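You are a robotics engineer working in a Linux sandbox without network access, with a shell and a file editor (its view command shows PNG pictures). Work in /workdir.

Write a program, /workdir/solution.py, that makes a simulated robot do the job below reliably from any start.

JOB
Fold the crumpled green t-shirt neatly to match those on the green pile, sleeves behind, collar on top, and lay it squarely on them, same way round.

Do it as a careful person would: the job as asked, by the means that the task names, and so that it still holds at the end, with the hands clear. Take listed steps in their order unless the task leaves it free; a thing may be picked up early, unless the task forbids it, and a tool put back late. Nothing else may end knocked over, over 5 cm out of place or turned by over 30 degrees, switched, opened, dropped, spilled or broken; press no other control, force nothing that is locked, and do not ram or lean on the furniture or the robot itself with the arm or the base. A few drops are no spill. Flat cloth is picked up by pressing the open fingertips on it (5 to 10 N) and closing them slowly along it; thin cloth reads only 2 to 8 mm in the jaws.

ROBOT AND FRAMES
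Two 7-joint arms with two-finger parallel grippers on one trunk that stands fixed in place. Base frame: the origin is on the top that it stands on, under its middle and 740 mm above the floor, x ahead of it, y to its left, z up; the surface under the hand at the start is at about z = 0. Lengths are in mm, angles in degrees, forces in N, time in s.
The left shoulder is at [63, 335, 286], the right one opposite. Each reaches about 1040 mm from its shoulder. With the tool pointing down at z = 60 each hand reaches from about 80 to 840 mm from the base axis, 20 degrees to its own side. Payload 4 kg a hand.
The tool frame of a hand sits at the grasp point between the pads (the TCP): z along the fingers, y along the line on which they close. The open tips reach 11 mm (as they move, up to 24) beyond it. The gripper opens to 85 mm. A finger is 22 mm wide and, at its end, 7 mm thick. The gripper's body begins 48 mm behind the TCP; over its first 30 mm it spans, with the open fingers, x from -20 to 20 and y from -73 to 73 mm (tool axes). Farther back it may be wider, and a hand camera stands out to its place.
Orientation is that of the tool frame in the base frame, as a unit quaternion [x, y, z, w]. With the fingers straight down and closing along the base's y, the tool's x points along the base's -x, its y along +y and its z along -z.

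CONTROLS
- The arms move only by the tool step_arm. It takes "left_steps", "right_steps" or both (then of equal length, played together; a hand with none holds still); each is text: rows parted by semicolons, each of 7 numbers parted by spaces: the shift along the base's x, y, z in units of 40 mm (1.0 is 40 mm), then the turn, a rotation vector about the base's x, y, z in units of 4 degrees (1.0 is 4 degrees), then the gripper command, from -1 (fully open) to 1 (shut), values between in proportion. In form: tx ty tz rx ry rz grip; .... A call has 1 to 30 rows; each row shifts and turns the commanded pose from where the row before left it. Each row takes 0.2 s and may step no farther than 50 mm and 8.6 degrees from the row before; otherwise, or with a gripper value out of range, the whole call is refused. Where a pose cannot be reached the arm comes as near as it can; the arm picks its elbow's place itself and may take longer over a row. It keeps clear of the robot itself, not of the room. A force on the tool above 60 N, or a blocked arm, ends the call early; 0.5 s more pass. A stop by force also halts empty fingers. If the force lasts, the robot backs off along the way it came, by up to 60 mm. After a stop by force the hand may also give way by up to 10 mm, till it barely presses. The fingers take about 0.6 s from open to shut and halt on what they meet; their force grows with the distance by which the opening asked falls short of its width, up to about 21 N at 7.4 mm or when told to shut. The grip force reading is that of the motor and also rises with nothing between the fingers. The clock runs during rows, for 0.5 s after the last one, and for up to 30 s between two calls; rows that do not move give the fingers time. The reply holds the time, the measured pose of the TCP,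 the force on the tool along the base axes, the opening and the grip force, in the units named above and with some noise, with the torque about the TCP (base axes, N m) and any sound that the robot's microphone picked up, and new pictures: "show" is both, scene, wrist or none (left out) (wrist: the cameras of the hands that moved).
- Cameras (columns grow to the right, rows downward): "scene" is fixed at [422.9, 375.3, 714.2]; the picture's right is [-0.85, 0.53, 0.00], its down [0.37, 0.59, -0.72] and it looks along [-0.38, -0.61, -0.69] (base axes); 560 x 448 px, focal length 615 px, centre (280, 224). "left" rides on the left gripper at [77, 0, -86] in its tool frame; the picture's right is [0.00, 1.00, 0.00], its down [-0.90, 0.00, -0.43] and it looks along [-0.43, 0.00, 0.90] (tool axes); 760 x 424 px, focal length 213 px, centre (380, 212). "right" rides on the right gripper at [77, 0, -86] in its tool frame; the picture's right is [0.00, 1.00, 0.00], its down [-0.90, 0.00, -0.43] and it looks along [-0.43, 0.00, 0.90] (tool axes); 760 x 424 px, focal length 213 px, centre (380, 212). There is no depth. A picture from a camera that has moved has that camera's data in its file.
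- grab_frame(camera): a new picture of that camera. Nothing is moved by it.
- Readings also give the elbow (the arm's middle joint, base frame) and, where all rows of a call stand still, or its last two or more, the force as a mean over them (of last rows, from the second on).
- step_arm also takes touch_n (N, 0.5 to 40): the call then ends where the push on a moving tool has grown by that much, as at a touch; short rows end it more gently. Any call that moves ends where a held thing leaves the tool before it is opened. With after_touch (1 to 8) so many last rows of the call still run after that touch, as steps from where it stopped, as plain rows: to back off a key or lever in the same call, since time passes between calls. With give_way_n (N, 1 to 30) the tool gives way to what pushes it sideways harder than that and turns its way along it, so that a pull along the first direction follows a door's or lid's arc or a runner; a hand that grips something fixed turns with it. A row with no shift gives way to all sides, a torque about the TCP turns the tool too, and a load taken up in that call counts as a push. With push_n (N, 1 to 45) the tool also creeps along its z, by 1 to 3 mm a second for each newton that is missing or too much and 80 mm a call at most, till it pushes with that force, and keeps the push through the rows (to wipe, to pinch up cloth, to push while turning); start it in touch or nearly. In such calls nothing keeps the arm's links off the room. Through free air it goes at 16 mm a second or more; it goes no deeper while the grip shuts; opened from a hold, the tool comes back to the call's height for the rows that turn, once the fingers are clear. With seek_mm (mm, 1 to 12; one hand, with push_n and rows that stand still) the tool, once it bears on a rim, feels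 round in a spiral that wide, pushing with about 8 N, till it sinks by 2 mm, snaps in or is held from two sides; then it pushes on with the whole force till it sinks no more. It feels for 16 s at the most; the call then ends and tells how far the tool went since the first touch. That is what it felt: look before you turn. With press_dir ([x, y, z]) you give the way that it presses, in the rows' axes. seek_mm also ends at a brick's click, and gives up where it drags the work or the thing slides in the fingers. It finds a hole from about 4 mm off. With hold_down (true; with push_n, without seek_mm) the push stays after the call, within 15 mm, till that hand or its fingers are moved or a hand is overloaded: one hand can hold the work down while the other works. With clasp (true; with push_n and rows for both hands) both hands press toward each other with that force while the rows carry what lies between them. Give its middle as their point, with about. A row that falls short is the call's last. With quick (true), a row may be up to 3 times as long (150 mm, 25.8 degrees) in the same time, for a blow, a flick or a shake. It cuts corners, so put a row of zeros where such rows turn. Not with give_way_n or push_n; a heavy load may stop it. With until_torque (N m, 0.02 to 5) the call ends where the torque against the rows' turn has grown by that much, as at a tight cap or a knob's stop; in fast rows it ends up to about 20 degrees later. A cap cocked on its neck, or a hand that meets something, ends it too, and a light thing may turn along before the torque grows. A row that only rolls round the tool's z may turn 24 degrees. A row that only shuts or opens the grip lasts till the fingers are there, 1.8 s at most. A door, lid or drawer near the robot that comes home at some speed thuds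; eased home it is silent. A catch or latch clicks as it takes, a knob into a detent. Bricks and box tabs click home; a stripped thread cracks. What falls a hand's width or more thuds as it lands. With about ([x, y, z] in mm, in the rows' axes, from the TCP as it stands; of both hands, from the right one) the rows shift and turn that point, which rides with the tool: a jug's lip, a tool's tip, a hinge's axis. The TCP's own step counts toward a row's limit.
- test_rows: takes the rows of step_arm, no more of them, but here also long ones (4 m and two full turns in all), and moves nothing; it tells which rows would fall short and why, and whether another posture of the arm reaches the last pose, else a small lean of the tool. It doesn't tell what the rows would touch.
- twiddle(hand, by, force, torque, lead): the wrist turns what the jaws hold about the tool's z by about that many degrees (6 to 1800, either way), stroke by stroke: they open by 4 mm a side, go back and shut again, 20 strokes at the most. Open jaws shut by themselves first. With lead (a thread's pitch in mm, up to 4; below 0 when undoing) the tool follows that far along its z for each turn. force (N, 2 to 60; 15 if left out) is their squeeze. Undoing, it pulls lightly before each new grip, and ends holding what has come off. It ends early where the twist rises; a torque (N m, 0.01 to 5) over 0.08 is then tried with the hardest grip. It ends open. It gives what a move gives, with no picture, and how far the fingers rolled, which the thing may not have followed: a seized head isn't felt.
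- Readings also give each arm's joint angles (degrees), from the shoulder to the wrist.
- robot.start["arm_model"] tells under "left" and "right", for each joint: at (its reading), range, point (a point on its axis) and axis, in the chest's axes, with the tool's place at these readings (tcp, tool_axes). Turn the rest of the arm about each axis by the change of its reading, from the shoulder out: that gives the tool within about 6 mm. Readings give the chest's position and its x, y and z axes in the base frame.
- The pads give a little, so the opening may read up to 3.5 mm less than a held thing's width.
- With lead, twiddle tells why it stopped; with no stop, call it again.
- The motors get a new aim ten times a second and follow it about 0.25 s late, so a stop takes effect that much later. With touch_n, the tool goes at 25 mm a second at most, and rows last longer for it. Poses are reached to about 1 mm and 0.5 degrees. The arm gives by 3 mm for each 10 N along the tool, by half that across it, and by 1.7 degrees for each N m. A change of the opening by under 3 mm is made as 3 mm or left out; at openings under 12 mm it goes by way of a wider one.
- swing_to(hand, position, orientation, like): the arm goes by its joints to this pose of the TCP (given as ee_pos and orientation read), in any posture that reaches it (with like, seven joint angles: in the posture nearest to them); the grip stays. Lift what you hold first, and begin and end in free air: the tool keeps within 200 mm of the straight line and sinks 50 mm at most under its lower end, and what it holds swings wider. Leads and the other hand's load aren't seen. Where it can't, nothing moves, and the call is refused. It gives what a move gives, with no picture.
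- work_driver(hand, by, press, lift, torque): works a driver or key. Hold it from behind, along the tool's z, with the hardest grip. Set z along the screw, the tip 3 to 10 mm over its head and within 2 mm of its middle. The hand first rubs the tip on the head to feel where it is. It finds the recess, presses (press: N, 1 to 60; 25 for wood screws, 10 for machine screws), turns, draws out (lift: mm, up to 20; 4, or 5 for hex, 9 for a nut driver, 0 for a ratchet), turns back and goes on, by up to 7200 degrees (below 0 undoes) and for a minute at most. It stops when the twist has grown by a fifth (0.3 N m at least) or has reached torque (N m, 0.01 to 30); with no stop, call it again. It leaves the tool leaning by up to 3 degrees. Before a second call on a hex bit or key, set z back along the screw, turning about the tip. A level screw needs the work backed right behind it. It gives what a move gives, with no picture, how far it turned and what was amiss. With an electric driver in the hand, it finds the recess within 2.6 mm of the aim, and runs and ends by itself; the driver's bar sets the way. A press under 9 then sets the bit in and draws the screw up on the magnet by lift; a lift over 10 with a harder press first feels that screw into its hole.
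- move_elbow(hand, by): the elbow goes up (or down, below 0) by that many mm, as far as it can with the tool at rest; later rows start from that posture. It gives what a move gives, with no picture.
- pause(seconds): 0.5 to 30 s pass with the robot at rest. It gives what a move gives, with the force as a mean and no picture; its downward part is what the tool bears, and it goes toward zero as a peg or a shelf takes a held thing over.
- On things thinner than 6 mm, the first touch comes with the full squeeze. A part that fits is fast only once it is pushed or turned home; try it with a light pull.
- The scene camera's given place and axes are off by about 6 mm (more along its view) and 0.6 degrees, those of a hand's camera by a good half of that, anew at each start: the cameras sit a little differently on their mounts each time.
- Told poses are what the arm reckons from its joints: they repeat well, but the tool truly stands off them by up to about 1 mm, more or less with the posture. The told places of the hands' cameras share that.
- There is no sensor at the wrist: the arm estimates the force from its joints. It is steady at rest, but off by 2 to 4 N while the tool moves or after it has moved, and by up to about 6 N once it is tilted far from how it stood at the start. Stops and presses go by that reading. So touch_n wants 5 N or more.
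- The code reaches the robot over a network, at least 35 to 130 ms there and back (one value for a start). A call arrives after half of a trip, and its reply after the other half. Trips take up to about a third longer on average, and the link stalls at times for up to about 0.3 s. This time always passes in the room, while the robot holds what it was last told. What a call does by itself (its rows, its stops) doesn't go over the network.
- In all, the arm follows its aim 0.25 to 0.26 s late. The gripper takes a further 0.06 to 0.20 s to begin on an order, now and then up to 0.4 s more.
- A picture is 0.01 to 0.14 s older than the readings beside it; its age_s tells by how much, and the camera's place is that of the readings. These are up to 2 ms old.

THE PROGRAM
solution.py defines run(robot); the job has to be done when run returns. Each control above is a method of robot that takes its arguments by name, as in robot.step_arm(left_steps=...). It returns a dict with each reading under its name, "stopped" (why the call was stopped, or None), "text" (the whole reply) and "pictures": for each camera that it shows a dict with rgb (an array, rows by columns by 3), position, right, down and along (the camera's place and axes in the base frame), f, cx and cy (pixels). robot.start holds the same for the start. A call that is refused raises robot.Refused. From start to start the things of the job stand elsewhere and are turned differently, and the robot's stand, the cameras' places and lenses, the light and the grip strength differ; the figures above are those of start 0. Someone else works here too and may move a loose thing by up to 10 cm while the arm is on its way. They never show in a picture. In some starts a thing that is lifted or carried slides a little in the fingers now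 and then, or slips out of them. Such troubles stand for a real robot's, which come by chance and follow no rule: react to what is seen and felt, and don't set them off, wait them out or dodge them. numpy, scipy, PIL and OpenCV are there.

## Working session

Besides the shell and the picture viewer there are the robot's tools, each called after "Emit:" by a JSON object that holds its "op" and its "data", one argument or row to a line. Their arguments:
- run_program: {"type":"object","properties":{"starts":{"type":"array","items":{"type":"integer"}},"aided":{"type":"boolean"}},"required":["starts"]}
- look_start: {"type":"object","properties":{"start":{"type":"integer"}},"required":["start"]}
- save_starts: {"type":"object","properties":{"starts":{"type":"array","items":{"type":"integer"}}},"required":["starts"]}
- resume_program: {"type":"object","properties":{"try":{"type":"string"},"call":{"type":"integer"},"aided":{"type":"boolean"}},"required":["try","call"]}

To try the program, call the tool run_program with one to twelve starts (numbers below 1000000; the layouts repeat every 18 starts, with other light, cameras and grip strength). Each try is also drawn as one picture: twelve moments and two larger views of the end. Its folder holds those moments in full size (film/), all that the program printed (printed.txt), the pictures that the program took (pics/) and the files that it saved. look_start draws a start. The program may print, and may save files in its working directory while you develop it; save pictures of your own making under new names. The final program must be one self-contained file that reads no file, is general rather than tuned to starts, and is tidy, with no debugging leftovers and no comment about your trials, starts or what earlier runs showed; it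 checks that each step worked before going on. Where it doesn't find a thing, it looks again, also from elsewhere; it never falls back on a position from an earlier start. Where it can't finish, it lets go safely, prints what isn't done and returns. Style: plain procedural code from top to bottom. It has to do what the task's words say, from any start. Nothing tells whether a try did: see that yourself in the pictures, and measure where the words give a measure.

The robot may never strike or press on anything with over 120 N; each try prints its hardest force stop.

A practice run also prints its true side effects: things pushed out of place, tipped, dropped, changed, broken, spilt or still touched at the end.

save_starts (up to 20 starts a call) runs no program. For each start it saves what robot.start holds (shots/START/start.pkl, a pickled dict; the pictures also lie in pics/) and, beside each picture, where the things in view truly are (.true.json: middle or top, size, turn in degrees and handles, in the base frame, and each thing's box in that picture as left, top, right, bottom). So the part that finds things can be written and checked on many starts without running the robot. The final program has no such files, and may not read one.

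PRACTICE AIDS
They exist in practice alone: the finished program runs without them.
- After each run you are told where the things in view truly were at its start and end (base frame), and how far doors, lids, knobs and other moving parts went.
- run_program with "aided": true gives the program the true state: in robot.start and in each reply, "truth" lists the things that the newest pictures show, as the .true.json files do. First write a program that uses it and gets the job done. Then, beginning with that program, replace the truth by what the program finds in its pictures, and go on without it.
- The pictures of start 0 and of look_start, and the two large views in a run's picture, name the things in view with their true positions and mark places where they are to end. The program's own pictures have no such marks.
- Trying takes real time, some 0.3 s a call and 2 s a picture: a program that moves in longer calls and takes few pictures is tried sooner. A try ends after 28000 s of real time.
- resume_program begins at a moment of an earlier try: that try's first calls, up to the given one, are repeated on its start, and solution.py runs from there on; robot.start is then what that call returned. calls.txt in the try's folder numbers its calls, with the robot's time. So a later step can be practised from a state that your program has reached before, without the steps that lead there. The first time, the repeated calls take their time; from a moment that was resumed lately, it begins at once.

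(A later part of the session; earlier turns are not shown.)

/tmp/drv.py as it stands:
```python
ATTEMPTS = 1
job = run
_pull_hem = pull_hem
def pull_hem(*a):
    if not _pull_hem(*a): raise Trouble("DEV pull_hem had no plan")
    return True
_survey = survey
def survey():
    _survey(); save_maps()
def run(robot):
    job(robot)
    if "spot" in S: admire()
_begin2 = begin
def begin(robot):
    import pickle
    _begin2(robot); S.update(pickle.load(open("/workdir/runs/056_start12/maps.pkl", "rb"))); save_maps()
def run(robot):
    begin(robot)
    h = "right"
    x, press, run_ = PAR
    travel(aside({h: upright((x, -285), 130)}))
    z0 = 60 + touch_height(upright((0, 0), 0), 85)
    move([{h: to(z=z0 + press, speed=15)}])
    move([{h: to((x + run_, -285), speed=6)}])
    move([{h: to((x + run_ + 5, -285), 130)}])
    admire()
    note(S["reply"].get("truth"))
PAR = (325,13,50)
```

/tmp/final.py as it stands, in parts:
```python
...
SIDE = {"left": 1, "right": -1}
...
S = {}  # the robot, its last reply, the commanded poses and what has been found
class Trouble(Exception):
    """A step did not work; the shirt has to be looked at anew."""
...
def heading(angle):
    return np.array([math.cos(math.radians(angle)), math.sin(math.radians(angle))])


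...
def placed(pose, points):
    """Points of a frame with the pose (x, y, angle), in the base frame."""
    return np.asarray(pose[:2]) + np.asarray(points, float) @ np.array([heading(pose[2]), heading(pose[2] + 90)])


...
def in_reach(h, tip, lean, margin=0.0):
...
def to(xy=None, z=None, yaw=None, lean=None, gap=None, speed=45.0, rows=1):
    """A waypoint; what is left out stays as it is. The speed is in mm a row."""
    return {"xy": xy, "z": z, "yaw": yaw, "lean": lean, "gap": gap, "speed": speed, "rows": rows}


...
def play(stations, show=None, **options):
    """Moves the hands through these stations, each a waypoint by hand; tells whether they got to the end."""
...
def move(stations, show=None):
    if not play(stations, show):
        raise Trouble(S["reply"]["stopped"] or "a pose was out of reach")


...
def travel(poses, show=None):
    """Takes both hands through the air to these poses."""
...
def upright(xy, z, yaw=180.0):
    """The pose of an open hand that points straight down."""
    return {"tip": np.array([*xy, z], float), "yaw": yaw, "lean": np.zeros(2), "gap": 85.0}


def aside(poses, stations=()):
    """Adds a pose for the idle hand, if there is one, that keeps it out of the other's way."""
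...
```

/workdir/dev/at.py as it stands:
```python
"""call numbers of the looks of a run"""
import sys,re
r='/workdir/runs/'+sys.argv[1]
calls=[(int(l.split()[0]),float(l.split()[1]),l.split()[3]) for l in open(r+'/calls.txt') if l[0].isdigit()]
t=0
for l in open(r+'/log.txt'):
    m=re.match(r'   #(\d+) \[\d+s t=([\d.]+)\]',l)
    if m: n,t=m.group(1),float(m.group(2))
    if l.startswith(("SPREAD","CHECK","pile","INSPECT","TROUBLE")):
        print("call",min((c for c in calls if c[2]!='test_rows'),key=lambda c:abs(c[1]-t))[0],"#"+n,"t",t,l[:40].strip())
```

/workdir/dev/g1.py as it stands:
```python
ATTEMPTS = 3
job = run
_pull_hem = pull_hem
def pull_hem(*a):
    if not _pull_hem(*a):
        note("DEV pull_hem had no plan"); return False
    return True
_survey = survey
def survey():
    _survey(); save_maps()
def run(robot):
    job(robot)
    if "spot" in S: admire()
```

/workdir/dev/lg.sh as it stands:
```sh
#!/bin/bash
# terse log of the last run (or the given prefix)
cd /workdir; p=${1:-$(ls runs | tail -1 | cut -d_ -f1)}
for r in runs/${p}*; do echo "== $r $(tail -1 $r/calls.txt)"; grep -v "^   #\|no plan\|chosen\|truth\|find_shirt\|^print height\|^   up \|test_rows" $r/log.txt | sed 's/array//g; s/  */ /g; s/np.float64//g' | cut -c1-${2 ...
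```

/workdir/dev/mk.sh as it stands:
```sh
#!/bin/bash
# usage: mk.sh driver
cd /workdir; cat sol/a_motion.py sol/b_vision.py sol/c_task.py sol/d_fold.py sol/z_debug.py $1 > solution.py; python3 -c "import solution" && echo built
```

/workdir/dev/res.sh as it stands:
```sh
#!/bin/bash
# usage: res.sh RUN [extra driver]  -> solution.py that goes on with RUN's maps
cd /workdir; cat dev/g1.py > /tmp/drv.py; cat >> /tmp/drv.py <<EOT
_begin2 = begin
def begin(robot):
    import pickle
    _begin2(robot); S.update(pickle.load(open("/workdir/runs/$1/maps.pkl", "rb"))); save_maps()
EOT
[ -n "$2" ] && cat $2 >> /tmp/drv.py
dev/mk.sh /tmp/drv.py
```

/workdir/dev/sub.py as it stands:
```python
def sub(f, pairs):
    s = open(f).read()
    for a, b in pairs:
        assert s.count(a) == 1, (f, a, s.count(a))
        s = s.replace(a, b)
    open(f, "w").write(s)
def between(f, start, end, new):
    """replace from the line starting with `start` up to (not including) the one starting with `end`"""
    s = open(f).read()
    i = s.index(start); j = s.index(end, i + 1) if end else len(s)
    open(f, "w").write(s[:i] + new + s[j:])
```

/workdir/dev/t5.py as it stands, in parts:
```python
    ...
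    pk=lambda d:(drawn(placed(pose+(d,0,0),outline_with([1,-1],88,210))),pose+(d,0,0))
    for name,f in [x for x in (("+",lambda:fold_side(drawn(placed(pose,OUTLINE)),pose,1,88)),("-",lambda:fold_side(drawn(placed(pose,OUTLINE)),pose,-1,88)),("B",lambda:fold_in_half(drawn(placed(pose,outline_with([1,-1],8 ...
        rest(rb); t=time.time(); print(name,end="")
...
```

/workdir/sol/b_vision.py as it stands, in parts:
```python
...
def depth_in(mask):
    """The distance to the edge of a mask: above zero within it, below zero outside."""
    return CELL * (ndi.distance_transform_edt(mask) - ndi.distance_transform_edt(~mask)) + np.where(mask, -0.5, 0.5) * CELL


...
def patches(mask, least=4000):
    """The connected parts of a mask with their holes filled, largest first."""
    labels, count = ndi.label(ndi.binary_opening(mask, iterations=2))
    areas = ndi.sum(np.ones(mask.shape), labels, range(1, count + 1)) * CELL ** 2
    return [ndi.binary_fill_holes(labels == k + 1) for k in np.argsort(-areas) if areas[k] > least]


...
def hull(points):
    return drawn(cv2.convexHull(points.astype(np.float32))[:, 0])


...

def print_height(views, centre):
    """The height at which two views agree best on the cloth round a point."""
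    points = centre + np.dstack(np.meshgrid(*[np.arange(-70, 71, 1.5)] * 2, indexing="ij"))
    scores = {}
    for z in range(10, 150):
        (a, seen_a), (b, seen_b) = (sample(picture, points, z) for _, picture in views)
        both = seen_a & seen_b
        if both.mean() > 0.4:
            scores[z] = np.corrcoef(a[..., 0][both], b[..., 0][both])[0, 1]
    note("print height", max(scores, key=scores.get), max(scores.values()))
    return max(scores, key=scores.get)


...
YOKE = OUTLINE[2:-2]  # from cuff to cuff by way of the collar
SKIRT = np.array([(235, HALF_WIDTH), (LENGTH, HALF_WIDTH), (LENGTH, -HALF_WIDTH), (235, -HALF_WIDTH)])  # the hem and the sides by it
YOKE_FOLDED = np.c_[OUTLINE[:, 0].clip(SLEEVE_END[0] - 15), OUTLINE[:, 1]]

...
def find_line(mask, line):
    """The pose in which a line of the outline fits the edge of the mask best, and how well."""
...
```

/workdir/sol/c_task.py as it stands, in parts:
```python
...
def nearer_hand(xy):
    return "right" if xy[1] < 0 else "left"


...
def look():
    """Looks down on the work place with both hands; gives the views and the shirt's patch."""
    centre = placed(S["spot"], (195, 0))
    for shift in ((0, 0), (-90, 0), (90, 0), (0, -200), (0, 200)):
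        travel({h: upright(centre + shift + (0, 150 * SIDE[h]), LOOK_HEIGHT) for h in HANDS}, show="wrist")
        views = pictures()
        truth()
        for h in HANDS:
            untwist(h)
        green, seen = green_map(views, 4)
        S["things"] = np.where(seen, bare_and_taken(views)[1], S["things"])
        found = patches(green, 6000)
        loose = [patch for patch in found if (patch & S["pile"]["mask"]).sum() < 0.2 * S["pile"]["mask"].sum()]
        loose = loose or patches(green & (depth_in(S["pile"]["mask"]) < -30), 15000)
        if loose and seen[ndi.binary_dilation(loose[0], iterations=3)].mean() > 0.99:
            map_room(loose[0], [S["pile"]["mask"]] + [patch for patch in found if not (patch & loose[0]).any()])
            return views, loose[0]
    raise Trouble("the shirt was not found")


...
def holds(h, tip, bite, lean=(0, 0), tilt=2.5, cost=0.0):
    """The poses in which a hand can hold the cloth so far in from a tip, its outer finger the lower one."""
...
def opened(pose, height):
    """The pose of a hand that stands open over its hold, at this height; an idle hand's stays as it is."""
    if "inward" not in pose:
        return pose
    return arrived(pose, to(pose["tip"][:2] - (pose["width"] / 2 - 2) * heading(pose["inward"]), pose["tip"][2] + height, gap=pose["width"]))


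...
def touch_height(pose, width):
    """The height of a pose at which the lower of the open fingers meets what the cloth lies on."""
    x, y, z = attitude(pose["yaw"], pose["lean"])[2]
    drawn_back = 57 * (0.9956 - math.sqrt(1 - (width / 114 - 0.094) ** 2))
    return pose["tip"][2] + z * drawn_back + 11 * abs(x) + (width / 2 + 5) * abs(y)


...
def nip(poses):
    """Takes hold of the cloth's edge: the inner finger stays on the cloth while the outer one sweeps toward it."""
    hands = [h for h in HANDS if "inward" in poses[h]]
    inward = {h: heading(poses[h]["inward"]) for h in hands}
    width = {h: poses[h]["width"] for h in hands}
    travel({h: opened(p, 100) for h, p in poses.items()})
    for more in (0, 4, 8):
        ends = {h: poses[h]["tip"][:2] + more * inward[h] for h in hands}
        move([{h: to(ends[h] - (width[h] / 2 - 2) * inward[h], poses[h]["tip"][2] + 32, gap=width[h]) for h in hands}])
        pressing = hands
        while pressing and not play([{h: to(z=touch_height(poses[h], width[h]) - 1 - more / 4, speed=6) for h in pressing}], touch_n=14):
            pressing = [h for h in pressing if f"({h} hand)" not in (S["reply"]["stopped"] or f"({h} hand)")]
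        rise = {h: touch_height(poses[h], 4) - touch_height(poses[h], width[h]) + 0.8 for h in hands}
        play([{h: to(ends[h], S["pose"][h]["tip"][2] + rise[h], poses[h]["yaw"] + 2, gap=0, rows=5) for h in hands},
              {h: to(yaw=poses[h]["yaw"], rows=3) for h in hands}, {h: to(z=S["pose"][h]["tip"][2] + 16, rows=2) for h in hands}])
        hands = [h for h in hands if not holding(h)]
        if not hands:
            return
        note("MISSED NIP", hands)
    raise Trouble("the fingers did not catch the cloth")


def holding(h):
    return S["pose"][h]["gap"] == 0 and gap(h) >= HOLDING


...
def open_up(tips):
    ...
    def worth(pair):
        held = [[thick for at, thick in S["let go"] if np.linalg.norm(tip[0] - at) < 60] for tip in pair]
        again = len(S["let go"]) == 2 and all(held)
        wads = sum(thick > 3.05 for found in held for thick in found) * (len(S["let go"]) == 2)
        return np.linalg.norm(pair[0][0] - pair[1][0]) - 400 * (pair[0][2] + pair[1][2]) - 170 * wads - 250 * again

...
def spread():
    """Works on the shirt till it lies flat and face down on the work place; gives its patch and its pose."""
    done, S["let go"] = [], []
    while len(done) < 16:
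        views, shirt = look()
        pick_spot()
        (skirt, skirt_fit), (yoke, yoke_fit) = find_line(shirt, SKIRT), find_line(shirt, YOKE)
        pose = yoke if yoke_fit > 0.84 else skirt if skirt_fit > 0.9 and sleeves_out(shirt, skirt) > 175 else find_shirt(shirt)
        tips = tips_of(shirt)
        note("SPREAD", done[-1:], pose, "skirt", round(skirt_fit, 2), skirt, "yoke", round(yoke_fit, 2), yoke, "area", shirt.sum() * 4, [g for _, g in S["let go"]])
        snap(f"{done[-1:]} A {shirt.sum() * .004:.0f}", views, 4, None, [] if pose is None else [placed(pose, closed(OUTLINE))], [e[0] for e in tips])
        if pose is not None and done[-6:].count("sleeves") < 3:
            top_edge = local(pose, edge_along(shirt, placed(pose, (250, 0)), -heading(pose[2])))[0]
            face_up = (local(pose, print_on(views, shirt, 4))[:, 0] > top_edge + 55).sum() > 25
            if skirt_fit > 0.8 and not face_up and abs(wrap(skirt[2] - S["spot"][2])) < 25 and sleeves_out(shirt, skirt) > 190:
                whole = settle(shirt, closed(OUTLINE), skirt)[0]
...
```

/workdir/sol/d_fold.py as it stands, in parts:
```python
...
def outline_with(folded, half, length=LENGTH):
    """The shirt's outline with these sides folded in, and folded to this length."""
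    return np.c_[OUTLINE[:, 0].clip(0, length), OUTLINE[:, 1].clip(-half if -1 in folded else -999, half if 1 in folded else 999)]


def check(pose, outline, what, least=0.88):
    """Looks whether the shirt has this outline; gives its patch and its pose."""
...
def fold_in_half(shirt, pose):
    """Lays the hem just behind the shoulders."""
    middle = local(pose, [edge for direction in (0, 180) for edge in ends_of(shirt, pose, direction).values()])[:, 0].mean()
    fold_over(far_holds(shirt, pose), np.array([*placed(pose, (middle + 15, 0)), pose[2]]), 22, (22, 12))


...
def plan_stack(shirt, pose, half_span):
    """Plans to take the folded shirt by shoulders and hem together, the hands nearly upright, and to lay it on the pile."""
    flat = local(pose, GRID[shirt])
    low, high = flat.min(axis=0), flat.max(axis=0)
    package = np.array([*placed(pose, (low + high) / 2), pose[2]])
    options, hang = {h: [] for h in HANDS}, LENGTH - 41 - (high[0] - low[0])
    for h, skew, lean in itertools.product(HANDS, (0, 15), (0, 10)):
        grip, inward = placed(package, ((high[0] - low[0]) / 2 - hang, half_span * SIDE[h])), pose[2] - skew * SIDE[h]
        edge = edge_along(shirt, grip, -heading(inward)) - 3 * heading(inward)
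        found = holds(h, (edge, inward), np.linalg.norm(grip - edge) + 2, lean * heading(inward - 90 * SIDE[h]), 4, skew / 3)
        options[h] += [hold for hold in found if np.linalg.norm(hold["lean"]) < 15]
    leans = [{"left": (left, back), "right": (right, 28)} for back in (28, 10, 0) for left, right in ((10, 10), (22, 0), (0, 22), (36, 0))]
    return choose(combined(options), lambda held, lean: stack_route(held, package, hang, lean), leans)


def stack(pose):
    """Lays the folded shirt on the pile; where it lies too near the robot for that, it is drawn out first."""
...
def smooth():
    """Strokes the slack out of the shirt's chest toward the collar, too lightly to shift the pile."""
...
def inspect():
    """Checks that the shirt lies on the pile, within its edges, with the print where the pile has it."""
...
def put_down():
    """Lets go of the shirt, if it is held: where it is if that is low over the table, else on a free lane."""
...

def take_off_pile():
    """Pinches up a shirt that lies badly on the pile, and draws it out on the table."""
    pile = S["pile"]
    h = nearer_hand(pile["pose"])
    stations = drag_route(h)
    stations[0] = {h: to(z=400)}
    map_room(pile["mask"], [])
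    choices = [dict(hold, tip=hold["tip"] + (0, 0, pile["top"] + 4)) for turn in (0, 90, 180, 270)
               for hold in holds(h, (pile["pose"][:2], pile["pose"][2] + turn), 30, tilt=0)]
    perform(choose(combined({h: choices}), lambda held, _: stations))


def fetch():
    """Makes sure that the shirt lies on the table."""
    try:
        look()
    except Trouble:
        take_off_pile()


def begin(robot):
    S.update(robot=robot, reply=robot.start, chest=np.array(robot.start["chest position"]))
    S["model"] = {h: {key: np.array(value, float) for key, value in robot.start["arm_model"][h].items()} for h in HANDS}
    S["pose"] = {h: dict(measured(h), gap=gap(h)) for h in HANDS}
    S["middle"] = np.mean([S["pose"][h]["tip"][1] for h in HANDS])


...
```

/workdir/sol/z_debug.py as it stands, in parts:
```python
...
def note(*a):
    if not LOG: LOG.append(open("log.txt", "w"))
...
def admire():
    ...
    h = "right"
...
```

View /workdir/v/a.png

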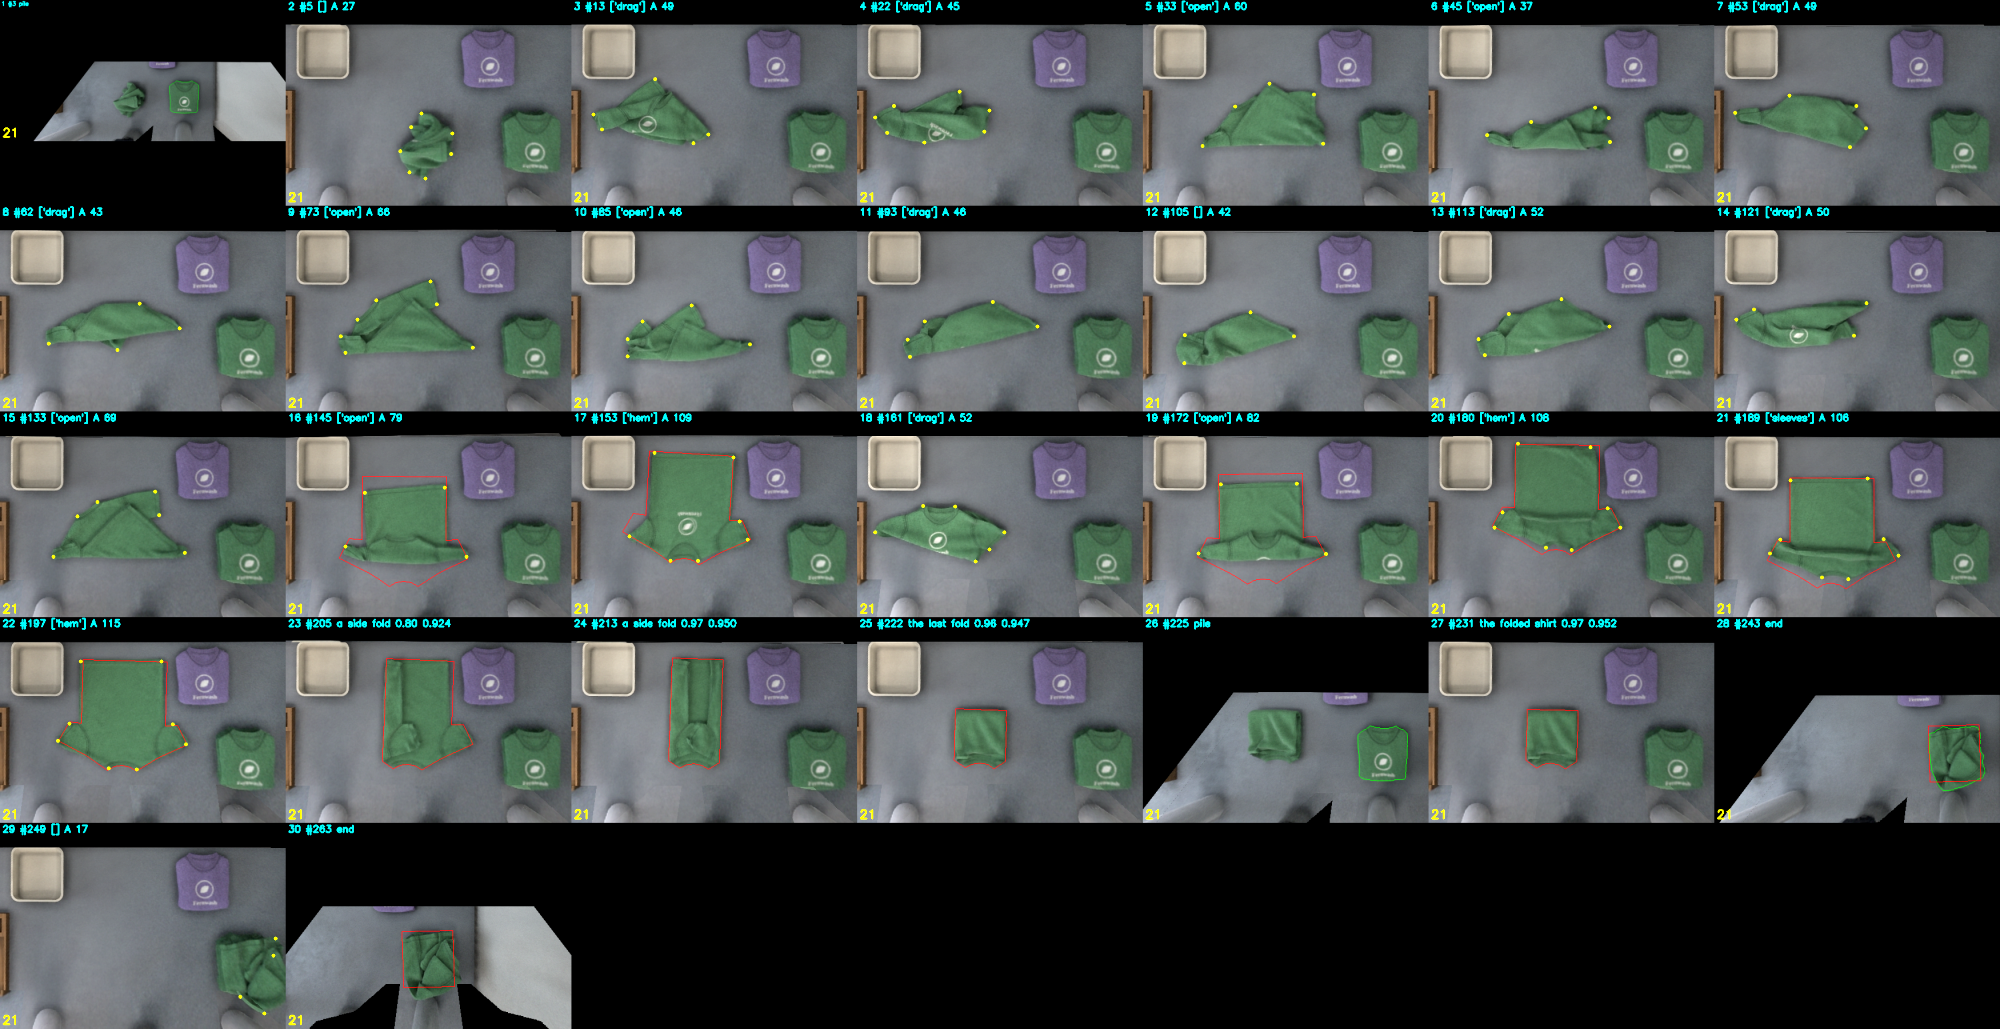

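```bash
cd /workdir; sed -n '360,392p' runs/060_start21/log.txt | cut -c1-260; python3 dev/at.py 060_start21 | tail -12; ls runs/060_start21/film; echo; grep -n "CHECK the folded" -A14 runs/060_start25/log.txt | cut -c1-260
```

```text
   #230 [1859s t=744.2] l [415. 234. 400.] y180 l[0. 0.] g85.2 F[-2.  0. -2.] e 8 j 10 8 -7 76 1 96 -16 | r [414. -66. 400.] y180 l[ 0. -0.] g85.2 F[-0. -2. -0.] e 44 j 20 20 -27 62 9 99 -44 |
   truth [[266, 107, 7], [258, 21, 12], [329, 90, 24], [316, 34, 11]] neck [246.0, 72.0, 2.0] open 0.3 top 40.0
   #231 [1860s t=746.5] l [415. 234. 400.] y180 l[0. 0.] g85.2 F[-2.  0. -2.] e 8 j 10 8 -6 76 1 96 -16 | r [414. -66. 400.] y180 l[ 0. -0.] g85.2 F[-0. -1. -0.] e -0 j 38 18 3 63 -1 99 -36 |
CHECK the folded shirt [229.6  73.6  -1.5] 0.97 0.952 50:-88/88 110:-89/89 180:-89/89 u 6/205
   chosen 209 -24 28 [(254, array([ 3.8, -1.1])), (89, array([ 4. , -0.1]))]
   #232 [1868s t=753.0] l [270. 147. 100.] y253 l[ 4. -1.] g50.4 F[-2.  0. -1.] e 14 j 36 12 -8 135 7 30 -122 | r [260.   6. 100.] y88 l[ 4. -0.] g62.0 F[ 0. -1.  0.] e -23 j 71 24 12 115 -2 40 -150 |
   #233 [1870s t=754.0] l [270. 148.  32.] y253 l[ 4. -1.] g50.4 F[-3. -0. -0.] e 11 j 41 25 -2 140 12 12 -127 | r [260.   6.  32.] y88 l[ 4. -0.] g62.0 F[-0. -1.  1.] e -26 j 70 33 11 118 -5 28 -148 |
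   #234 [1879s t=756.1] l [272. 147.   1.] y253 l[ 4. -1.] g51.2 F[-3.  0.  8.] e 1 j 44 31 2 142 12 3 -128 | r [261.   6.  -2.] y88 l[ 4. -0.] g62.8 F[-1. -2.  8.] e -27 j 70 38 10 120 -6 22 -148 |
   #235 [1900s t=758.6] l [293. 140.  13.] y253 l[ 4. -1.] g4.8 F[-2.  1. -2.] e 9 j 40 30 -1 137 12 10 -126 | r [288.   5.  12.] y89 l[4. 0.] g7.2 F[-1.  0.  2.] e -24 j 65 36 10 117 -6 25 -143 |
   #236 [1930s t=765.2] l [ 197. -272.  252.] y256 l[-13. -11.] g4.8 F[-2.  0. -1.] e 49 j 59 41 -21 57 -2 77 -150 | r [ 200. -408.  252.] y91 l[-13.  10.] g6.8 F[ 0. -0. -1.] e 43 j 17 -8 44 120 2 81 -63 |
   #237 [1953s t=769.4] l [ 324. -268.   79.] y256 l[-28. -11.] g4.8 F[-2. -0.  1.] e 53 j 45 67 -24 42 -8 80 -130 | r [ 327. -405.   79.] y92 l[-28.   9.] g6.8 F[-1. -0.  4.] e -120 j 9 42 40 107 -21 72 -47 |
   #238 [1965s t=772.0] l [ 378. -266.  164.] y256 l[-10.  -6.] g36.8 F[-4.  0. -1.] e 28 j 52 60 -15 32 1 88 -136 | r [ 381. -403.  165.] y91 l[-11.   4.] g36.0 F[-0. -1.  0.] e -96 j 20 25 47 108 -17 68 -54 |
   #239 [1968s t=775.8] l [341. 334. 300.] y179 l[-0.  0.] g85.2 F[-1. -0. -0.] e -9 j -27 -3 -24 106 -1 77 4 | r [ 329. -337.  132.] y182 l[ 0. -0.] g85.2 F[ 0. -2. -0.] e -21 j 21 8 25 131 -5 42 9 |
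   #240 [1983s t=779.7] l [341. 333. 300.] y180 l[-0.  0.] g85.2 F[-1.  0. -0.] e -8 j -27 -3 -24 106 -1 77 3 | r [ 357. -336.  132.] y182 l[ 0. -0.] g85.2 F[ 0. -0. -1.] e -29 j 21 12 26 127 -7 43 11 |
   #241 [1986s t=781.4] l [341. 333. 300.] y180 l[-0.  0.] g85.2 F[-2. -0. -0.] e -8 j -27 -3 -24 106 -1 77 3 | r [ 291. -293.  290.] y180 l[ 0. -0.] g85.2 F[ 0. -1. -1.] e 29 j 30 -11 16 114 4 76 -14 |
   #242 [1987s t=782.4] l [341. 333. 300.] y180 l[-0.  0.] g85.2 F[-2.  0. -0.] e -8 j -27 -3 -24 106 -1 77 3 | r [ 290. -383.  290.] y180 l[0. 0.] g85.2 F[ 0.  0. -0.] e 57 j 26 -12 31 114 7 76 3 |
   #243 [1988s t=785.1] l [341. 333. 300.] y180 l[-0.  0.] g85.2 F[-2.  0. -0.] e -8 j -27 -3 -24 106 -1 77 3 | r [ 291. -383.  291.] y180 l[ 0. -0.] g85.2 F[-1. -1. -0.] e -2 j -16 -9 -3 114 0 76 14 |
print height 83 0.8831098030496375
INSPECT 83 57 0 564
TROUBLE the shirt does not lie face up on the pile
   #244 [1990s t=787.4] l [341. 333. 300.] y180 l[-0.  0.] g85.2 F[-2.  0. -0.] e -8 j -27 -3 -24 106 -1 77 3 | r [ 291. -383.  291.] y180 l[ 0. -0.] g85.2 F[-1. -1. -0.] e -2 j -16 -10 -3 114 0 76 14 |
   #245 [1991s t=788.4] l [341. 333. 300.] y180 l[-0.  0.] g85.2 F[-2.  0. -0.] e -8 j -27 -3 -24 106 -1 77 3 | r [ 291. -383.  291.] y180 l[ 0. -0.] g85.2 F[-1. -1. -0.] e -2 j -16 -10 -3 114 0 76 14 |
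   #246 [1993s t=791.5] l [415. 234. 400.] y180 l[0. 0.] g85.2 F[-2.  2. -1.] e 33 j -12 10 -34 76 5 96 -21 | r [415. -67. 400.] y180 l[-0.  0.] g85.2 F[-0. -1.  0.] e 47 j 19 20 -29 62 10 100 -44 |
   truth [[362, -288, 75], [376, -380, 72], [280, -312, 75], [291, -369, 72]] neck [311.0, -412.0, 93.0] open 0.28 top 115.0
   #247 [1994s t=793.5] l [415. 234. 400.] y180 l[0. 0.] g85.2 F[-1.  0. -1.] e 8 j 9 8 -7 77 1 95 -16 | r [414. -67. 400.] y180 l[-0.  0.] g85.2 F[-0. -1.  0.] e 47 j 19 20 -29 62 10 100 -44 |
   #248 [1996s t=796.5] l [415. 234. 400.] y180 l[0. 0.] g85.2 F[-2.  0. -1.] e 8 j 9 8 -7 77 1 95 -16 | r [414. -67. 400.] y180 l[-0.  0.] g85.2 F[-1. -1. -2.] e -1 j 38 18 3 63 -1 99 -36 |
   #249 [1998s t=797.9] l [415. 234. 400.] y180 l[0. 0.] g85.2 F[-1.  0. -1.] e 8 j 9 8 -7 77 1 95 -16 | r [415. -66. 399.] y180 l[ 0. -0.] g85.2 F[-1. -1. -1.] e -0 j 38 18 3 63 -1 99 -36 |
   truth [[362, -288, 75], [376, -380, 72], [280, -312, 75], [291, -369, 72]] neck [311.0, -412.0, 93.0] open 0.28 top 115.0
   find_shirt [(np.float64(0.14), array([ 175.6, -121.7,  285. ])), (np.float64(0.17), array([ 175.5, -121.6,  285. ]))]
SPREAD [] None skirt 0.54 [ 178.2 -119.5  284.3] yoke 0.41 [ 115.  -508.5   74. ] area 16696 []
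drag_out right (array([ 355. , -461.8]), -166.94237929735166, 0)
   chosen 2 -44 93 [(103, array([-2.4, -0.6])), (240, array([0., 0.]))]
   #250 [2003s t=803.8] l [203. 575. 301.] y240 l[ 0. -0.] g85.2 F[-2. -1. -0.] e 22 j -26 -5 32 107 2 77 -3 | r [ 350. -461.   99.] y104 l[-3. -3.] g30.8 F[ 2. 13.  2.] e -52 j 2 20 29 125 -9 39 -44 |
call 212 #180 t 586.8 SPREAD ['hem'] [257.   56.4  -0.8] skirt
call 223 #189 t 618.0 SPREAD ['sleeves'] [139.1  92.9  -0.4] s
call 232 #197 t 646.2 SPREAD ['hem'] [221.1  76.3  -1.8] skirt
call 241 #205 t 673.7 CHECK a side fold [225.3  76.   -2.2] 0.
call 250 #213 t 703.0 CHECK a side fold [227.5  74.5  -2. ] 0.
call 260 #222 t 728.8 CHECK the last fold [230.   74.9  -1.6]
call 263 #225 t 735.4 pile 57 (array([ 282.2, -337.5, -178.5])
call 269 #231 t 746.5 CHECK the folded shirt [229.6  73.6  -1.
call 282 #243 t 785.1 INSPECT 83 57 0 564
call 282 #243 t 785.1 TROUBLE the shirt does not lie face up o
call 288 #249 t 797.9 SPREAD [] None skirt 0.54 [ 178.2 -119.5
call 299 #259 t 819.9 TROUBLE the fingers did not catch the cl
00_0s.png
01_39s.png
02_63s.png
03_104s.png
04_156s.png
05_199s.png
06_286s.png
07_363s.png
08_506s.png
09_700s.png
10_780s.png
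11_834s.png

187:CHECK the folded shirt [ 215.1 -197.8   -3.9] 0.97 0.927 50:-93/94 110:-93/92 180:-88/89 u 8/203
188-   no plan 0 0
189-   no plan 0 0
190-   chosen 12 -43 55 [(266, array([-3.2, -9.8])), (86, array([-1.8, 10.1]))]
191-   #119 [908s t=392.1] l [ 412. -149.  100.] y266 l[-3. -9.] g31.4 F[-1. -1.  2.] e -49 j 59 45 19 77 -26 58 -118 | r [ 404. -272.  100.] y86 l[-2. 10.] g31.4 F[ 0. -2.  2.] e 27 j -8 23 -10 119 -10 40 -88 |
192-   #120 [909s t=393.0] l [ 413. -150.   31.] y266 l[-3. -9.] g31.4 F[1. 0. 0.] e -48 j 58 50 17 80 -29 50 -115 | r [ 405. -272.   32.] y86 l[-2. 10.] g31.4 F[-2. -2.  0.] e 34 j -8 32 -10 122 -11 28 -85 |
193-   #121 [915s t=394.8] l [ 413. -150.    6.] y266 l[ -3. -10.] g32.0 F[-1.  2. 12.] e -46 j 58 52 16 80 -30 47 -114 | r [ 405. -271.    6.] y86 l[-2. 10.] g31.7 F[-2. -3. 10.] e 38 j -8 36 -10 123 -11 23 -84 |
194-   #122 [931s t=397.3] l [ 399. -148.   17.] y266 l[ -3. -10.] g6.1 F[-1.  0.  1.] e -46 j 59 50 16 83 -30 47 -114 | r [ 391. -270.   18.] y86 l[-2. 10.] g7.0 F[-0. -1.  0.] e 36 j -8 34 -10 126 -12 24 -84 |
195-   #123 [941s t=399.5] l [ 509. -155.   10.] y266 l[ -3. -10.] g6.1 F[-0. -2.  5.] e -43 j 50 60 17 61 -29 59 -113 | r [ 502. -278.   10.] y86 l[-2. 10.] g7.7 F[-2. -0.  4.] e 32 j -7 42 -8 104 -8 36 -87 |
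196-   #124 [950s t=402.1] l [ 527. -157.   93.] y266 l[-1. -4.] g30.4 F[-0. -0.  1.] e -42 j 52 59 22 46 -23 76 -121 | r [ 519. -279.   93.] y86 l[-1.  4.] g29.4 F[-0. -1.  1.] e 9 j 2 33 -2 99 -4 48 -95 |
197-   #125 [952s t=405.1] l [399. -53. 400.] y180 l[ 1. -1.] g85.1 F[-0.  1.  2.] e -8 j 52 28 7 48 -3 103 -47 | r [ 399. -354.  401.] y180 l[ 0. -0.] g84.8 F[ 1. -1. -0.] e 11 j -19 4 -16 81 1 95 3 |
198-   truth [[362, -167, 7], [361, -264, 12], [423, -182, 17], [419, -240, 11]] neck [343.0, -204.0, 2.0] open 0.31 top 35.0
199:CHECK the folded shirt [ 328.8 -207.    -3.5] 0.97 0.956 50:-94/94 110:-93/92 180:-88/88 u 4/206
200-   chosen 18 -3 12 [(86, array([ 4. , -0.2])), (86, array([4.6, 9.7]))]
201-   #126 [962s t=413.9] l [ 367. -143.  100.] y87 l[ 4. -1.] g65.6 F[-1. -0.  1.] e 37 j 52 43 -11 80 13 57 26 | r [ 360. -276.  101.] y86 l[ 5. 10.] g63.4 F[ 0. -2.  1.] e 23 j -11 15 -12 133 -14 29 -82 |
202-   #127 [962s t=414.8] l [ 367. -142.   33.] y87 l[ 4. -1.] g65.6 F[0. 1. 3.] e 36 j 53 48 -10 83 15 48 24 | r [ 359. -276.   33.] y86 l[ 4. 10.] g63.4 F[-2. -2.  2.] e 45 j -13 28 -15 137 -14 12 -81 |
203-   #128 [968s t=416.8] l [ 368. -142.   -2.] y87 l[ 5. -1.] g66.6 F[1. 0. 7.] e 35 j 54 51 -9 84 16 43 23 | r [ 360. -276.   -1.] y86 l[ 5. 10.] g63.7 F[-0. -1.  4.] e 56 j -13 35 -16 139 -14 3 -79 |
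204-   #129 [983s t=419.4] l [ 398. -145.   13.] y86 l[ 4. -1.] g8.0 F[0. 0. 4.] e 37 j 50 52 -10 79 15 48 27 | r [ 389. -278.   15.] y86 l[ 5. 10.] g7.7 F[ 1. -1.  2.] e 45 j -12 32 -14 133 -14 11 -79 |
205-   #130 [1016s t=426.0] l [ 244. -574.  253.] y92 l[  0. -48.] g7.7 F[-0. -4.  1.] e 32 j 70 62 -18 31 4 42 14 | r [ 249. -707.  247.] y92 l[-6.  0.] g7.7 F[-0.  1.  1.] e -16 j -51 20 12 90 1 74 -26 |
206-   #131 [1041s t=430.5] l [ 316. -571.   86.] y92 l[-17. -58.] g7.7 F[-1. -2.  0.] e 70 j 53 85 -47 29 -10 33 52 | r [ 322. -704.   78.] y92 l[-28.  -1.] g7.0 F[0. 1. 4.] e -35 j -34 48 13 81 10 72 -48 |
207-   #132 [1053s t=433.2] l [ 371. -568.  171.] y92 l[  3. -51.] g35.8 F[-1.  0.  1.] e 40 j 60 71 -22 31 0 32 30 | r [ 376. -703.  162.] y92 l[-11.  -0.] g35.5 F[ 0. -2.  0.] e -14 j -40 36 8 80 4 72 -43 |
208-   #133 [1056s t=438.5] l [340. 333. 300.] y180 l[0. 0.] g84.8 F[ 0. -0.  1.] e 10 j 14 -4 14 107 1 77 -1 | r [ 328. -636.  133.] y182 l[0. 0.] g85.1 F[ 1. -2. -1.] e 43 j -62 25 -17 106 9 50 42 |
209-   #134 [1069s t=442.3] l [341. 333. 300.] y180 l[0. 0.] g84.8 F[0. 0. 1.] e 10 j 14 -4 14 107 1 77 -1 | r [ 356. -636.  132.] y182 l[0. 0.] g85.1 F[-1. -1.  2.] e 46 j -58 27 -17 103 10 51 39 |
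210-   #135 [1071s t=444.0] l [341. 333. 300.] y180 l[0. 0.] g84.8 F[ 0. -0.  1.] e 10 j 14 -4 14 107 1 77 -1 | r [ 290. -593.  293.] y180 l[-0. -0.] g85.1 F[ 0. -1. -1.] e 17 j -64 7 -17 98 2 76 46 |
211-   #136 [1075s t=445.2] l [341. 332. 300.] y180 l[ 0. -0.] g84.8 F[ 0. -0.  1.] e 10 j 14 -4 14 107 1 77 -1 | r [ 290. -684.  292.] y180 l[-0.  0.] g85.1 F[-0. -2.  2.] e 31 j -69 17 -17 85 5 79 52 |
212-print height 97 0.9277564348405778
213-INSPECT 97 63 490 539 overhang 4 shift [-6.1 -7.1]
```

```bash
cd /workdir; grep -n "no plan\|chosen\|WALL\|DEV\|test_rows\|^SPREAD\|^lay_out" runs/060_start21/log.txt | cut -c1-150 | sed -n '9,34p'; for r in 053_start4 056_start12 055_start12 054_start12; do echo $r; grep -A6 "CHECK the folded" runs/$r/log.txt | grep "^   #" | tail -2 | cut -c1-200; done; dev/lg.sh 060_start25 170
```

```text
55:   chosen 3 -15 25 [(29, array([-10.2,  -8.4])), (214, array([-1.4,  2.1]))]
64:lay_out [array([268. , 281.6]), array([ 268. , -113.6])] span 432 395 [2.4, 2.0]
71:SPREAD ['open'] None skirt 0.68 [624.5  33.4 180.3] yoke 0.46 [255.8 -43.2  27.3] area 37068 [2.4, 2.0]
73:   chosen 1 -44 79 [(161, array([-6.5, -0.4])), (180, array([0., 0.]))]
84:SPREAD ['drag'] None skirt 0.64 [644.7  55.8 165.7] yoke 0.63 [429.7 180.7 178.4] area 48828 [2.4]
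86:   chosen 2 -44 93 [(188, array([-0.4,  2.5])), (240, array([0., 0.]))]
98:SPREAD ['drag'] None skirt 0.53 [24.8 66.  22.9] yoke 0.68 [432.3 129.1 186.2] area 42684 [2.0]
99:   chosen 10 -44 61 [(58, array([-2.6, -9. ])), (345, array([0.7, 2.4]))]
108:lay_out [array([268., 304.]), array([ 268., -136.])] span 463 440 [2.0, 1.6]
114:SPREAD ['open'] None skirt 0.61 [632.3 120.5 181.9] yoke 0.66 [403.3 222.4 226.8] area 66276 [2.0, 1.6]
115:   chosen 17 -12 13 [(325, array([-1.4, -2. ])), (346, array([0.6, 2.4]))]
125:lay_out [array([268. , 283.9]), array([ 268. , -115.9])] span 418 400 [2.0, 2.4]
131:SPREAD ['open'] None skirt 0.66 [605.9 145.1 178.4] yoke 0.46 [202.3 113.9 350.4] area 45784 [2.0, 2.4]
133:   chosen 2 -44 93 [(193, array([-0.5,  2.4])), (240, array([0., 0.]))]
144:SPREAD ['drag'] None skirt 0.63 [646.4 188.1 191.6] yoke 0.62 [420.  100.3 186. ] area 46224 [2.8]
146:   chosen 2 -40 72 [(70, array([ -6.5, -25.3])), (180, array([0., 0.]))]
166:SPREAD [] None skirt 0.66 [-19.6 112.4  22. ] yoke 0.65 [383.8 184.6 185.8] area 42088 []
168:   chosen 2 -44 93 [(171, array([0.4, 2.5])), (240, array([0., 0.]))]
179:SPREAD ['drag'] None skirt 0.58 [635.3 173.9 194.9] yoke 0.72 [417.1 136.2 190.9] area 52232 [2.4]
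181:   chosen 2 -44 79 [(151, array([-7.3,  1.2])), (180, array([0., 0.]))]
192:SPREAD ['drag'] None skirt 0.61 [ 25.9 115.8   9.1] yoke 0.6 [255.5 185.7  10.6] area 49604 [2.4]
193:   chosen 17 -19 19 [(342, array([-0.8, -2.4])), (383, array([-1. ,  2.3]))]
202:lay_out [array([268. , 296.1]), array([ 268. , -128.1])] span 462 424 [2.4, 2.0]
209:SPREAD ['open'] None skirt 0.61 [631.7 101.4 178.9] yoke 0.69 [429.1 198.1 216.2] area 68592 [2.4, 2.0]
210:   chosen 3 -7 17 [(31, array([-9.8, -8.9])), (231, array([-1.9,  1.6]))]
219:lay_out [array([268. , 284.9]), array([ 268. , -116.9])] span 425 402 [2.8, 2.4]
053_start4
   #11 [51s t=316.9] l [ 392. -148.   15.] y85 l[  3. -10.] g5.6 F[-2. -1.  1.] e 56 j 44 48 -16 89 15 34 30 | r [ 373. -270.   16.] y85 l[ 5. 10.] g5.6 F[0. 2. 0.] e 45 j -10 31 -14 136 -19 8 -78 |
   #12 [81s t=324.3] l [ 239. -575.  261.] y92 l[  0. -48.] g5.6 F[-1. -2. -0.] e 36 j 70 62 -20 31 7 42 13 | r [ 252. -698.  254.] y91 l[-5.  0.] g5.6 F[ 2.  2. -1.] e -18 j -49 18 14 90 0 74 -27 |
056_start12
   #21 [96s t=515.6] l [278. 193.  14.] y255 l[3. 2.] g4.0 F[-0. -1. -4.] e -1 j 38 28 3 143 15 9 -126 | r [277.  57.  14.] y90 l[ 4. -0.] g7.9 F[-1.  0. -1.] e -33 j 72 39 12 109 -8 31 -146 |
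   #22 [127s t=522.2] l [ 212. -213.  255.] y255 l[-13. -22.] g4.0 F[ 0. -1. -4.] e 55 j 47 28 -23 84 -12 56 -136 | r [ 212. -349.  250.] y90 l[-19.   0.] g7.6 F[-1.  0. -0.] e 21 j 32 -5 35 120 3 82 
055_start12
054_start12
   #159 [1105s t=513.5] l [278. 175.  12.] y254 l[ 3. -0.] g4.0 F[-1. -0. -3.] e 1 j 39 28 2 142 10 6 -121 | r [286.  78.  13.] y104 l[ 2. 11.] g7.9 F[-0.  1.  0.] e -4 j 60 38 3 114 -19 20 -116 |
   #160 [1138s t=520.3] l [ 207. -234.  258.] y256 l[-13. -22.] g4.0 F[ 3. -1. -2.] e 51 j 50 29 -21 81 -12 57 -138 | r [ 200. -331.  254.] y106 l[-21.  -1.] g7.6 F[-0.  0.  0.] e 14 j 28 -4 26 120 2 
== runs/060_start25 158 449.8 s step_arm
pile 63 (([ 280.3, -638.8, -178. ]), ([196.4, 176.7]))
spot [ 204. -204. 0.] 33
SPREAD [] None skirt 0.47 [ -15.9 -504.3 51.6] yoke 0.35 [ 358.5 -327. 207.9] area 26992 []
drag_out right (([ 103. , -260.1]), 4.687543095714293, 0)
SPREAD ['drag'] None skirt 0.75 [ 85.6 -44.3 335.7] yoke 0.56 [ 238.5 -194.2 2.6] area 58368 [1.6]
drag_out left (([337.9, 15. ]), -84.91167426637146, (0.011744764818328646))
SPREAD ['drag'] None skirt 0.63 [ 660.7 -189.6 173.1] yoke 0.51 [ 407.7 -212.6 167.2] area 39468 [2.6]
lay_out [([252., 6.]), ([ 252., -414.])] span 448 420 [2.6, 2.6]
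SPREAD ['open'] [ 133.1 -212.2 1.5] skirt 1.0 [ 133.1 -212.2 1.5] yoke 0.54 [ 217.4 -187.9 338.8] area 94184 [2.6, 2.6]
drag_out right (([253.9, 20.5]), -87.99187879891643)
SPREAD ['drag'] None skirt 0.69 [ 11.3 -130.5 -0.2] yoke 0.54 [ 416.5 -160.5 189.8] area 43332 [2.6]
lay_out [([252., 16.]), ([ 252., -424.])] span 458 440 [1.9, 2.6]
SPREAD ['open'] [ 451.5 -319.3 143.4] skirt 0.58 [ 268. -419.1 74.1] yoke 0.97 [ 451.5 -319.3 143.4] area 81584 [1.9, 2.6]
lay_out [([252. , -4.5]), ([ 252. , -419.5])] span 454 415 [2.6, 1.9]
SPREAD ['sleeves'] [ 90.1 -191.4 -0. ] skirt 0.98 [ 90.1 -191.4 -0. ] yoke 0.56 [ 448.7 -292.3 148.8] area 80216 [2.9, 1.9]
 flat? 0.6424507079528914 [-113.9 12.4] 205.47270763919389 [ 92.1 -201.4 1. ] [ 204. -204. 0.]
pull_hem {'left': ([477.3, -75.8]), 'right': ([ 475.2, -302.3])} True
SPREAD ['hem'] [ 202.8 -217.6 0.2] skirt 0.98 [ 202.6 -196. -1.2] yoke 0.88 [ 202.8 -217.6 0.2] area 114040 [3.8, 3.2]
 flat? 0.9369126174765047 [-1.5 0.1] 205.98699653803237 [ 202.2 -213. 1.2] [ 204. -204. 0.]
lay_out [([252. , -4.5]), ([ 252. , -419.5])] span 451 415 [2.9, 2.6]
SPREAD ['sleeves'] [ 130.2 -191.4 -1.9] skirt 0.98 [ 130.2 -191.4 -1.9] yoke 0.57 [ 180.8 -207. 355.3] area 98808 [2.9, 2.6]
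 flat? 0.8113188681131887 [-74. -0.] 209.67572513211408 [ 132.2 -197.4 -1.2] [ 204. -204. 0.]
pull_hem {'left': ([519.4, -85.4]), 'right': ([ 511.1, -315.3])} True
SPREAD ['hem'] [ 205.9 -216.2 -0.3] skirt 0.98 [ 210.1 -208.4 0.2] yoke 0.99 [ 205.9 -216.2 -0.3] area 117412 [2.6, 3.5]
 flat? 0.9539083468637132 [ 6.1 -3.3] 218.12666470501293 [ 208.4 -214.9 1.1] [ 204. -204. 0.]
ELBOW OFF right 82 [ -36.9 41.2 -33.6 141.4 138.8 -7.9 -132.1] [-20.5, 36.3, -10.8, 141.4, 109.6, -20.9, -101.5]
ELBOW OFF right 136 [ 18.3 2.9 24.3 82. 175. -95.1 -174.2] [-122.2, -19.2, -88.0, 79.8, 160.1, -100.0, -149.0]
CHECK a side fold [ 210.1 -214.4 -0.3] 0.89 0.933 50:-143/83 110:-227/87 180:-137/86 250:-134/88 310:-132/88 370:-127/87 u 6/388
CHECK a side fold [ 213.4 -199.9 -2.9] 0.97 0.965 50:-90/95 110:-91/92 180:-91/89 250:-90/87 310:-87/88 370:-84/89 u 3/388
CHECK the last fold [ 215.7 -196. -4.7] 0.96 0.93 50:-95/93 110:-92/92 180:-88/89 u 8/203
pile 63 (([ 280.4, -638.7, -178. ]), ([196.4, 177. ]))
felt 58.9178720317077 63
CHECK the folded shirt [ 215.1 -197.8 -3.9] 0.97 0.927 50:-93/94 110:-93/92 180:-88/89 u 8/203
CHECK the folded shirt [ 328.8 -207. -3.5] 0.97 0.956 50:-94/94 110:-93/92 180:-88/88 u 4/206
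INSPECT 97 63 490 539 overhang 4 shift [-6.1 -7.1]
```

```bash
cd /workdir; grep truth runs/060_start25/log.txt | tail -1; python3 - <<'EOF'
import sys; sys.path.insert(0,'dev')
from sub import *
sub('sol/b_vision.py', [
('''YOKE_FOLDED =''','''SKIRTS = [SKIRT * (1, share) for share in (1, 0.93)]  # the sides may be tucked in
YOKE_FOLDED ='''),
('''def print_height(''','''def behind_pile(views):
    """The part of the table that the pile, with whatever lies on it, may hide from these views."""
    pile = S["pile"]
    corners = placed(pile["pose"], np.array([(1, 1), (1, -1), (-1, -1), (-1, 1)]) * (pile["size"] / 2 + 25))
    eyes = [np.asarray(picture["position"]) for _, picture in views]
    return hull(np.vstack([corners] + [eye[:2] + (corners - eye[:2]) * eye[2] / (eye[2] - pile["top"] - 55) for eye in eyes]))


def print_height(''')])
sub('sol/c_task.py', [
('''patches(green & (depth_in(S["pile"]["mask"]) < -30), 15000)''','''patches(green & ~behind_pile(views), 12000)'''),
('''    width = {h: poses[h]["width"] for h in hands}
    travel(''','''    travel('''),
('''        ends = {h: poses[h]["tip"][:2] + more * inward[h] for h in hands}
''','''        ends = {h: poses[h]["tip"][:2] + more * inward[h] for h in hands}
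        width = {h: poses[h]["width"] + more for h in hands}
'''),
('''        held = [[thick for at, thick in S["let go"] if np.linalg.norm(tip[0] - at) < 60] for tip in pair]
        again = len(S["let go"]) == 2 and all(held)
        wads = sum(thick > 3.05 for found in held for thick in found) * (len(S["let go"]) == 2)
''','''        held = [[(np.linalg.norm(tip[0] - at), thick) for at, thick in S["let go"] if len(S["let go"]) == 2] for tip in pair]
        again = all(any(distance < 130 for distance, _ in found) for found in held)
        wads = sum(distance < 60 and thick > 3.05 for found in held for distance, thick in found)
'''),
('''        (skirt, skirt_fit), (yoke, yoke_fit) = find_line(shirt, SKIRT), find_line(shirt, YOKE)
''','''        skirt, skirt_fit = max((find_line(shirt, line) for line in SKIRTS), key=lambda fit: fit[1])
        yoke, yoke_fit = find_line(shirt, YOKE)
''')])
sub('sol/d_fold.py', [
('''        found = holds(h, (edge, inward), np.linalg.norm(grip - edge) + 2, lean * heading(inward - 90 * SIDE[h]), 4, skew / 3)
        options[h] += [hold for hold in found if np.linalg.norm(hold["lean"]) < 15]
''','''        bite = np.linalg.norm(grip - edge) + 2
        tilt = math.degrees(7 / (bite + 16))  # the outer finger is on the table when the inner one is on all the layers
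        found = holds(h, (edge, inward), bite, lean * heading(inward - 90 * SIDE[h]), tilt, skew / 3)
        options[h] += [hold for hold in found if np.linalg.norm(hold["lean"]) < 16 and in_reach(h, opened(hold, 0)["tip"], hold["lean"])]
''')])
between('sol/d_fold.py','def take_off_pile():','def fetch():','''def take_off_pile():
    """Pinches up a shirt that lies badly on the pile, and draws it out on the table."""
    pile = S["pile"]
    h = nearer_hand(pile["pose"])
    for xy in placed(pile["pose"], [(0, 0), (45, 45), (-45, -45), (45, -45), (-45, 45)]):
        travel(aside({h: dict(upright(xy, pile["top"] + 110), gap=50)}))
        move([{h: to(z=pile["top"] + 45)}])
        play([{h: to(z=pile["top"] - 15, speed=5)}], touch_n=6)
        z = S["pose"][h]["tip"][2] - touch_height(upright(xy, 0), 50)
        play([{h: to(z=z, gap=0, rows=6)}, {h: to(rows=3)}, {h: to(z=z + 60, speed=15)}])
        if holding(h):
            put_down()
            return
    raise Trouble("the shirt was not found")


''')
sub('dev/t5.py', [("plan_stack(*pk(0),74)","plan_stack(*pk(110),68)")])
EOF
dev/mk.sh dev/g1.py; cd dev; python3 t5.py TU | cut -c1-150
```

```text
   truth [[365, -591, 72], [364, -679, 71], [305, -616, 84], [312, -662, 74]] neck [371.0, -624.0, 74.0] open 0.26 top 101.0
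built
== -632 284 spot [ 212. -212.    0.] 26
T   no plan 0 0
U   chosen 72 -11 21 [(90, array([  5., -10.])), (90, array([ 5., 10.]))]
== -582 334 spot [ 236. -164.    0.] 17
T   no plan 0 0
U   chosen 147 -18 31 [(255, array([  2., -11.])), (270, array([ 5., 10.]))]
== -482 284 spot [212. -60.   0.] 24
T   chosen 22 -14 18 [(255, array([  2., -11.])), (270, array([5., 0.]))]
U   chosen 98 -15 20 [(255, array([  2., -11.])), (270, array([ 5., 10.]))]
== -482 334 spot [260. -60.   0.] 16
T   chosen 174 -21 33 [(255, array([  2., -11.])), (270, array([ 5., 10.]))]
U   chosen 174 -21 33 [(255, array([  2., -11.])), (270, array([ 5., 10.]))]
== -432 284 spot [212. -12.   0.] 24
T   chosen 76 -14 18 [(255, array([  2., -11.])), (270, array([5., 0.]))]
U   chosen 110 -15 20 [(255, array([  2., -11.])), (270, array([ 5., 10.]))]
== -432 334 spot [260. -12.   0.] 16
T   chosen 174 -20 33 [(255, array([  2., -11.])), (270, array([ 5., 10.]))]
U   chosen 174 -20 33 [(255, array([  2., -11.])), (270, array([ 5., 10.]))]
== -382 334 spot [260.  36.   0.] 16
T   chosen 174 -15 20 [(255, array([  2., -11.])), (270, array([ 5., 10.]))]
U   chosen 174 -15 20 [(255, array([  2., -11.])), (270, array([ 5., 10.]))]
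== -332 284 spot [212.  84.   0.] 24
T   no plan 0 0
U   chosen 123 -11 15 [(255, array([  2., -11.])), (270, array([5., 0.]))]
== -282 284 spot [212. 140.   0.] 24
T   no plan 0 0
U   chosen 123 -8 12 [(255, array([  2., -11.])), (270, array([5., 0.]))]
```

```bash
cd /workdir; cat > dev/x_half.py <<'EOF'
def run(robot):
    begin(robot)
    try:
        half = S["pile"]["size"][1] / 2
        shirt, pose = check(S["spot"].copy(), outline_with((1, -1), half), "strip")
        fold_in_half(shirt, pose)
        stack(pose); smooth(); inspect()
    except Trouble as e: note("TROUBLE", e)
    admire()
EOF
dev/res.sh 054_start12 dev/x_half.py
```

```text
built
```

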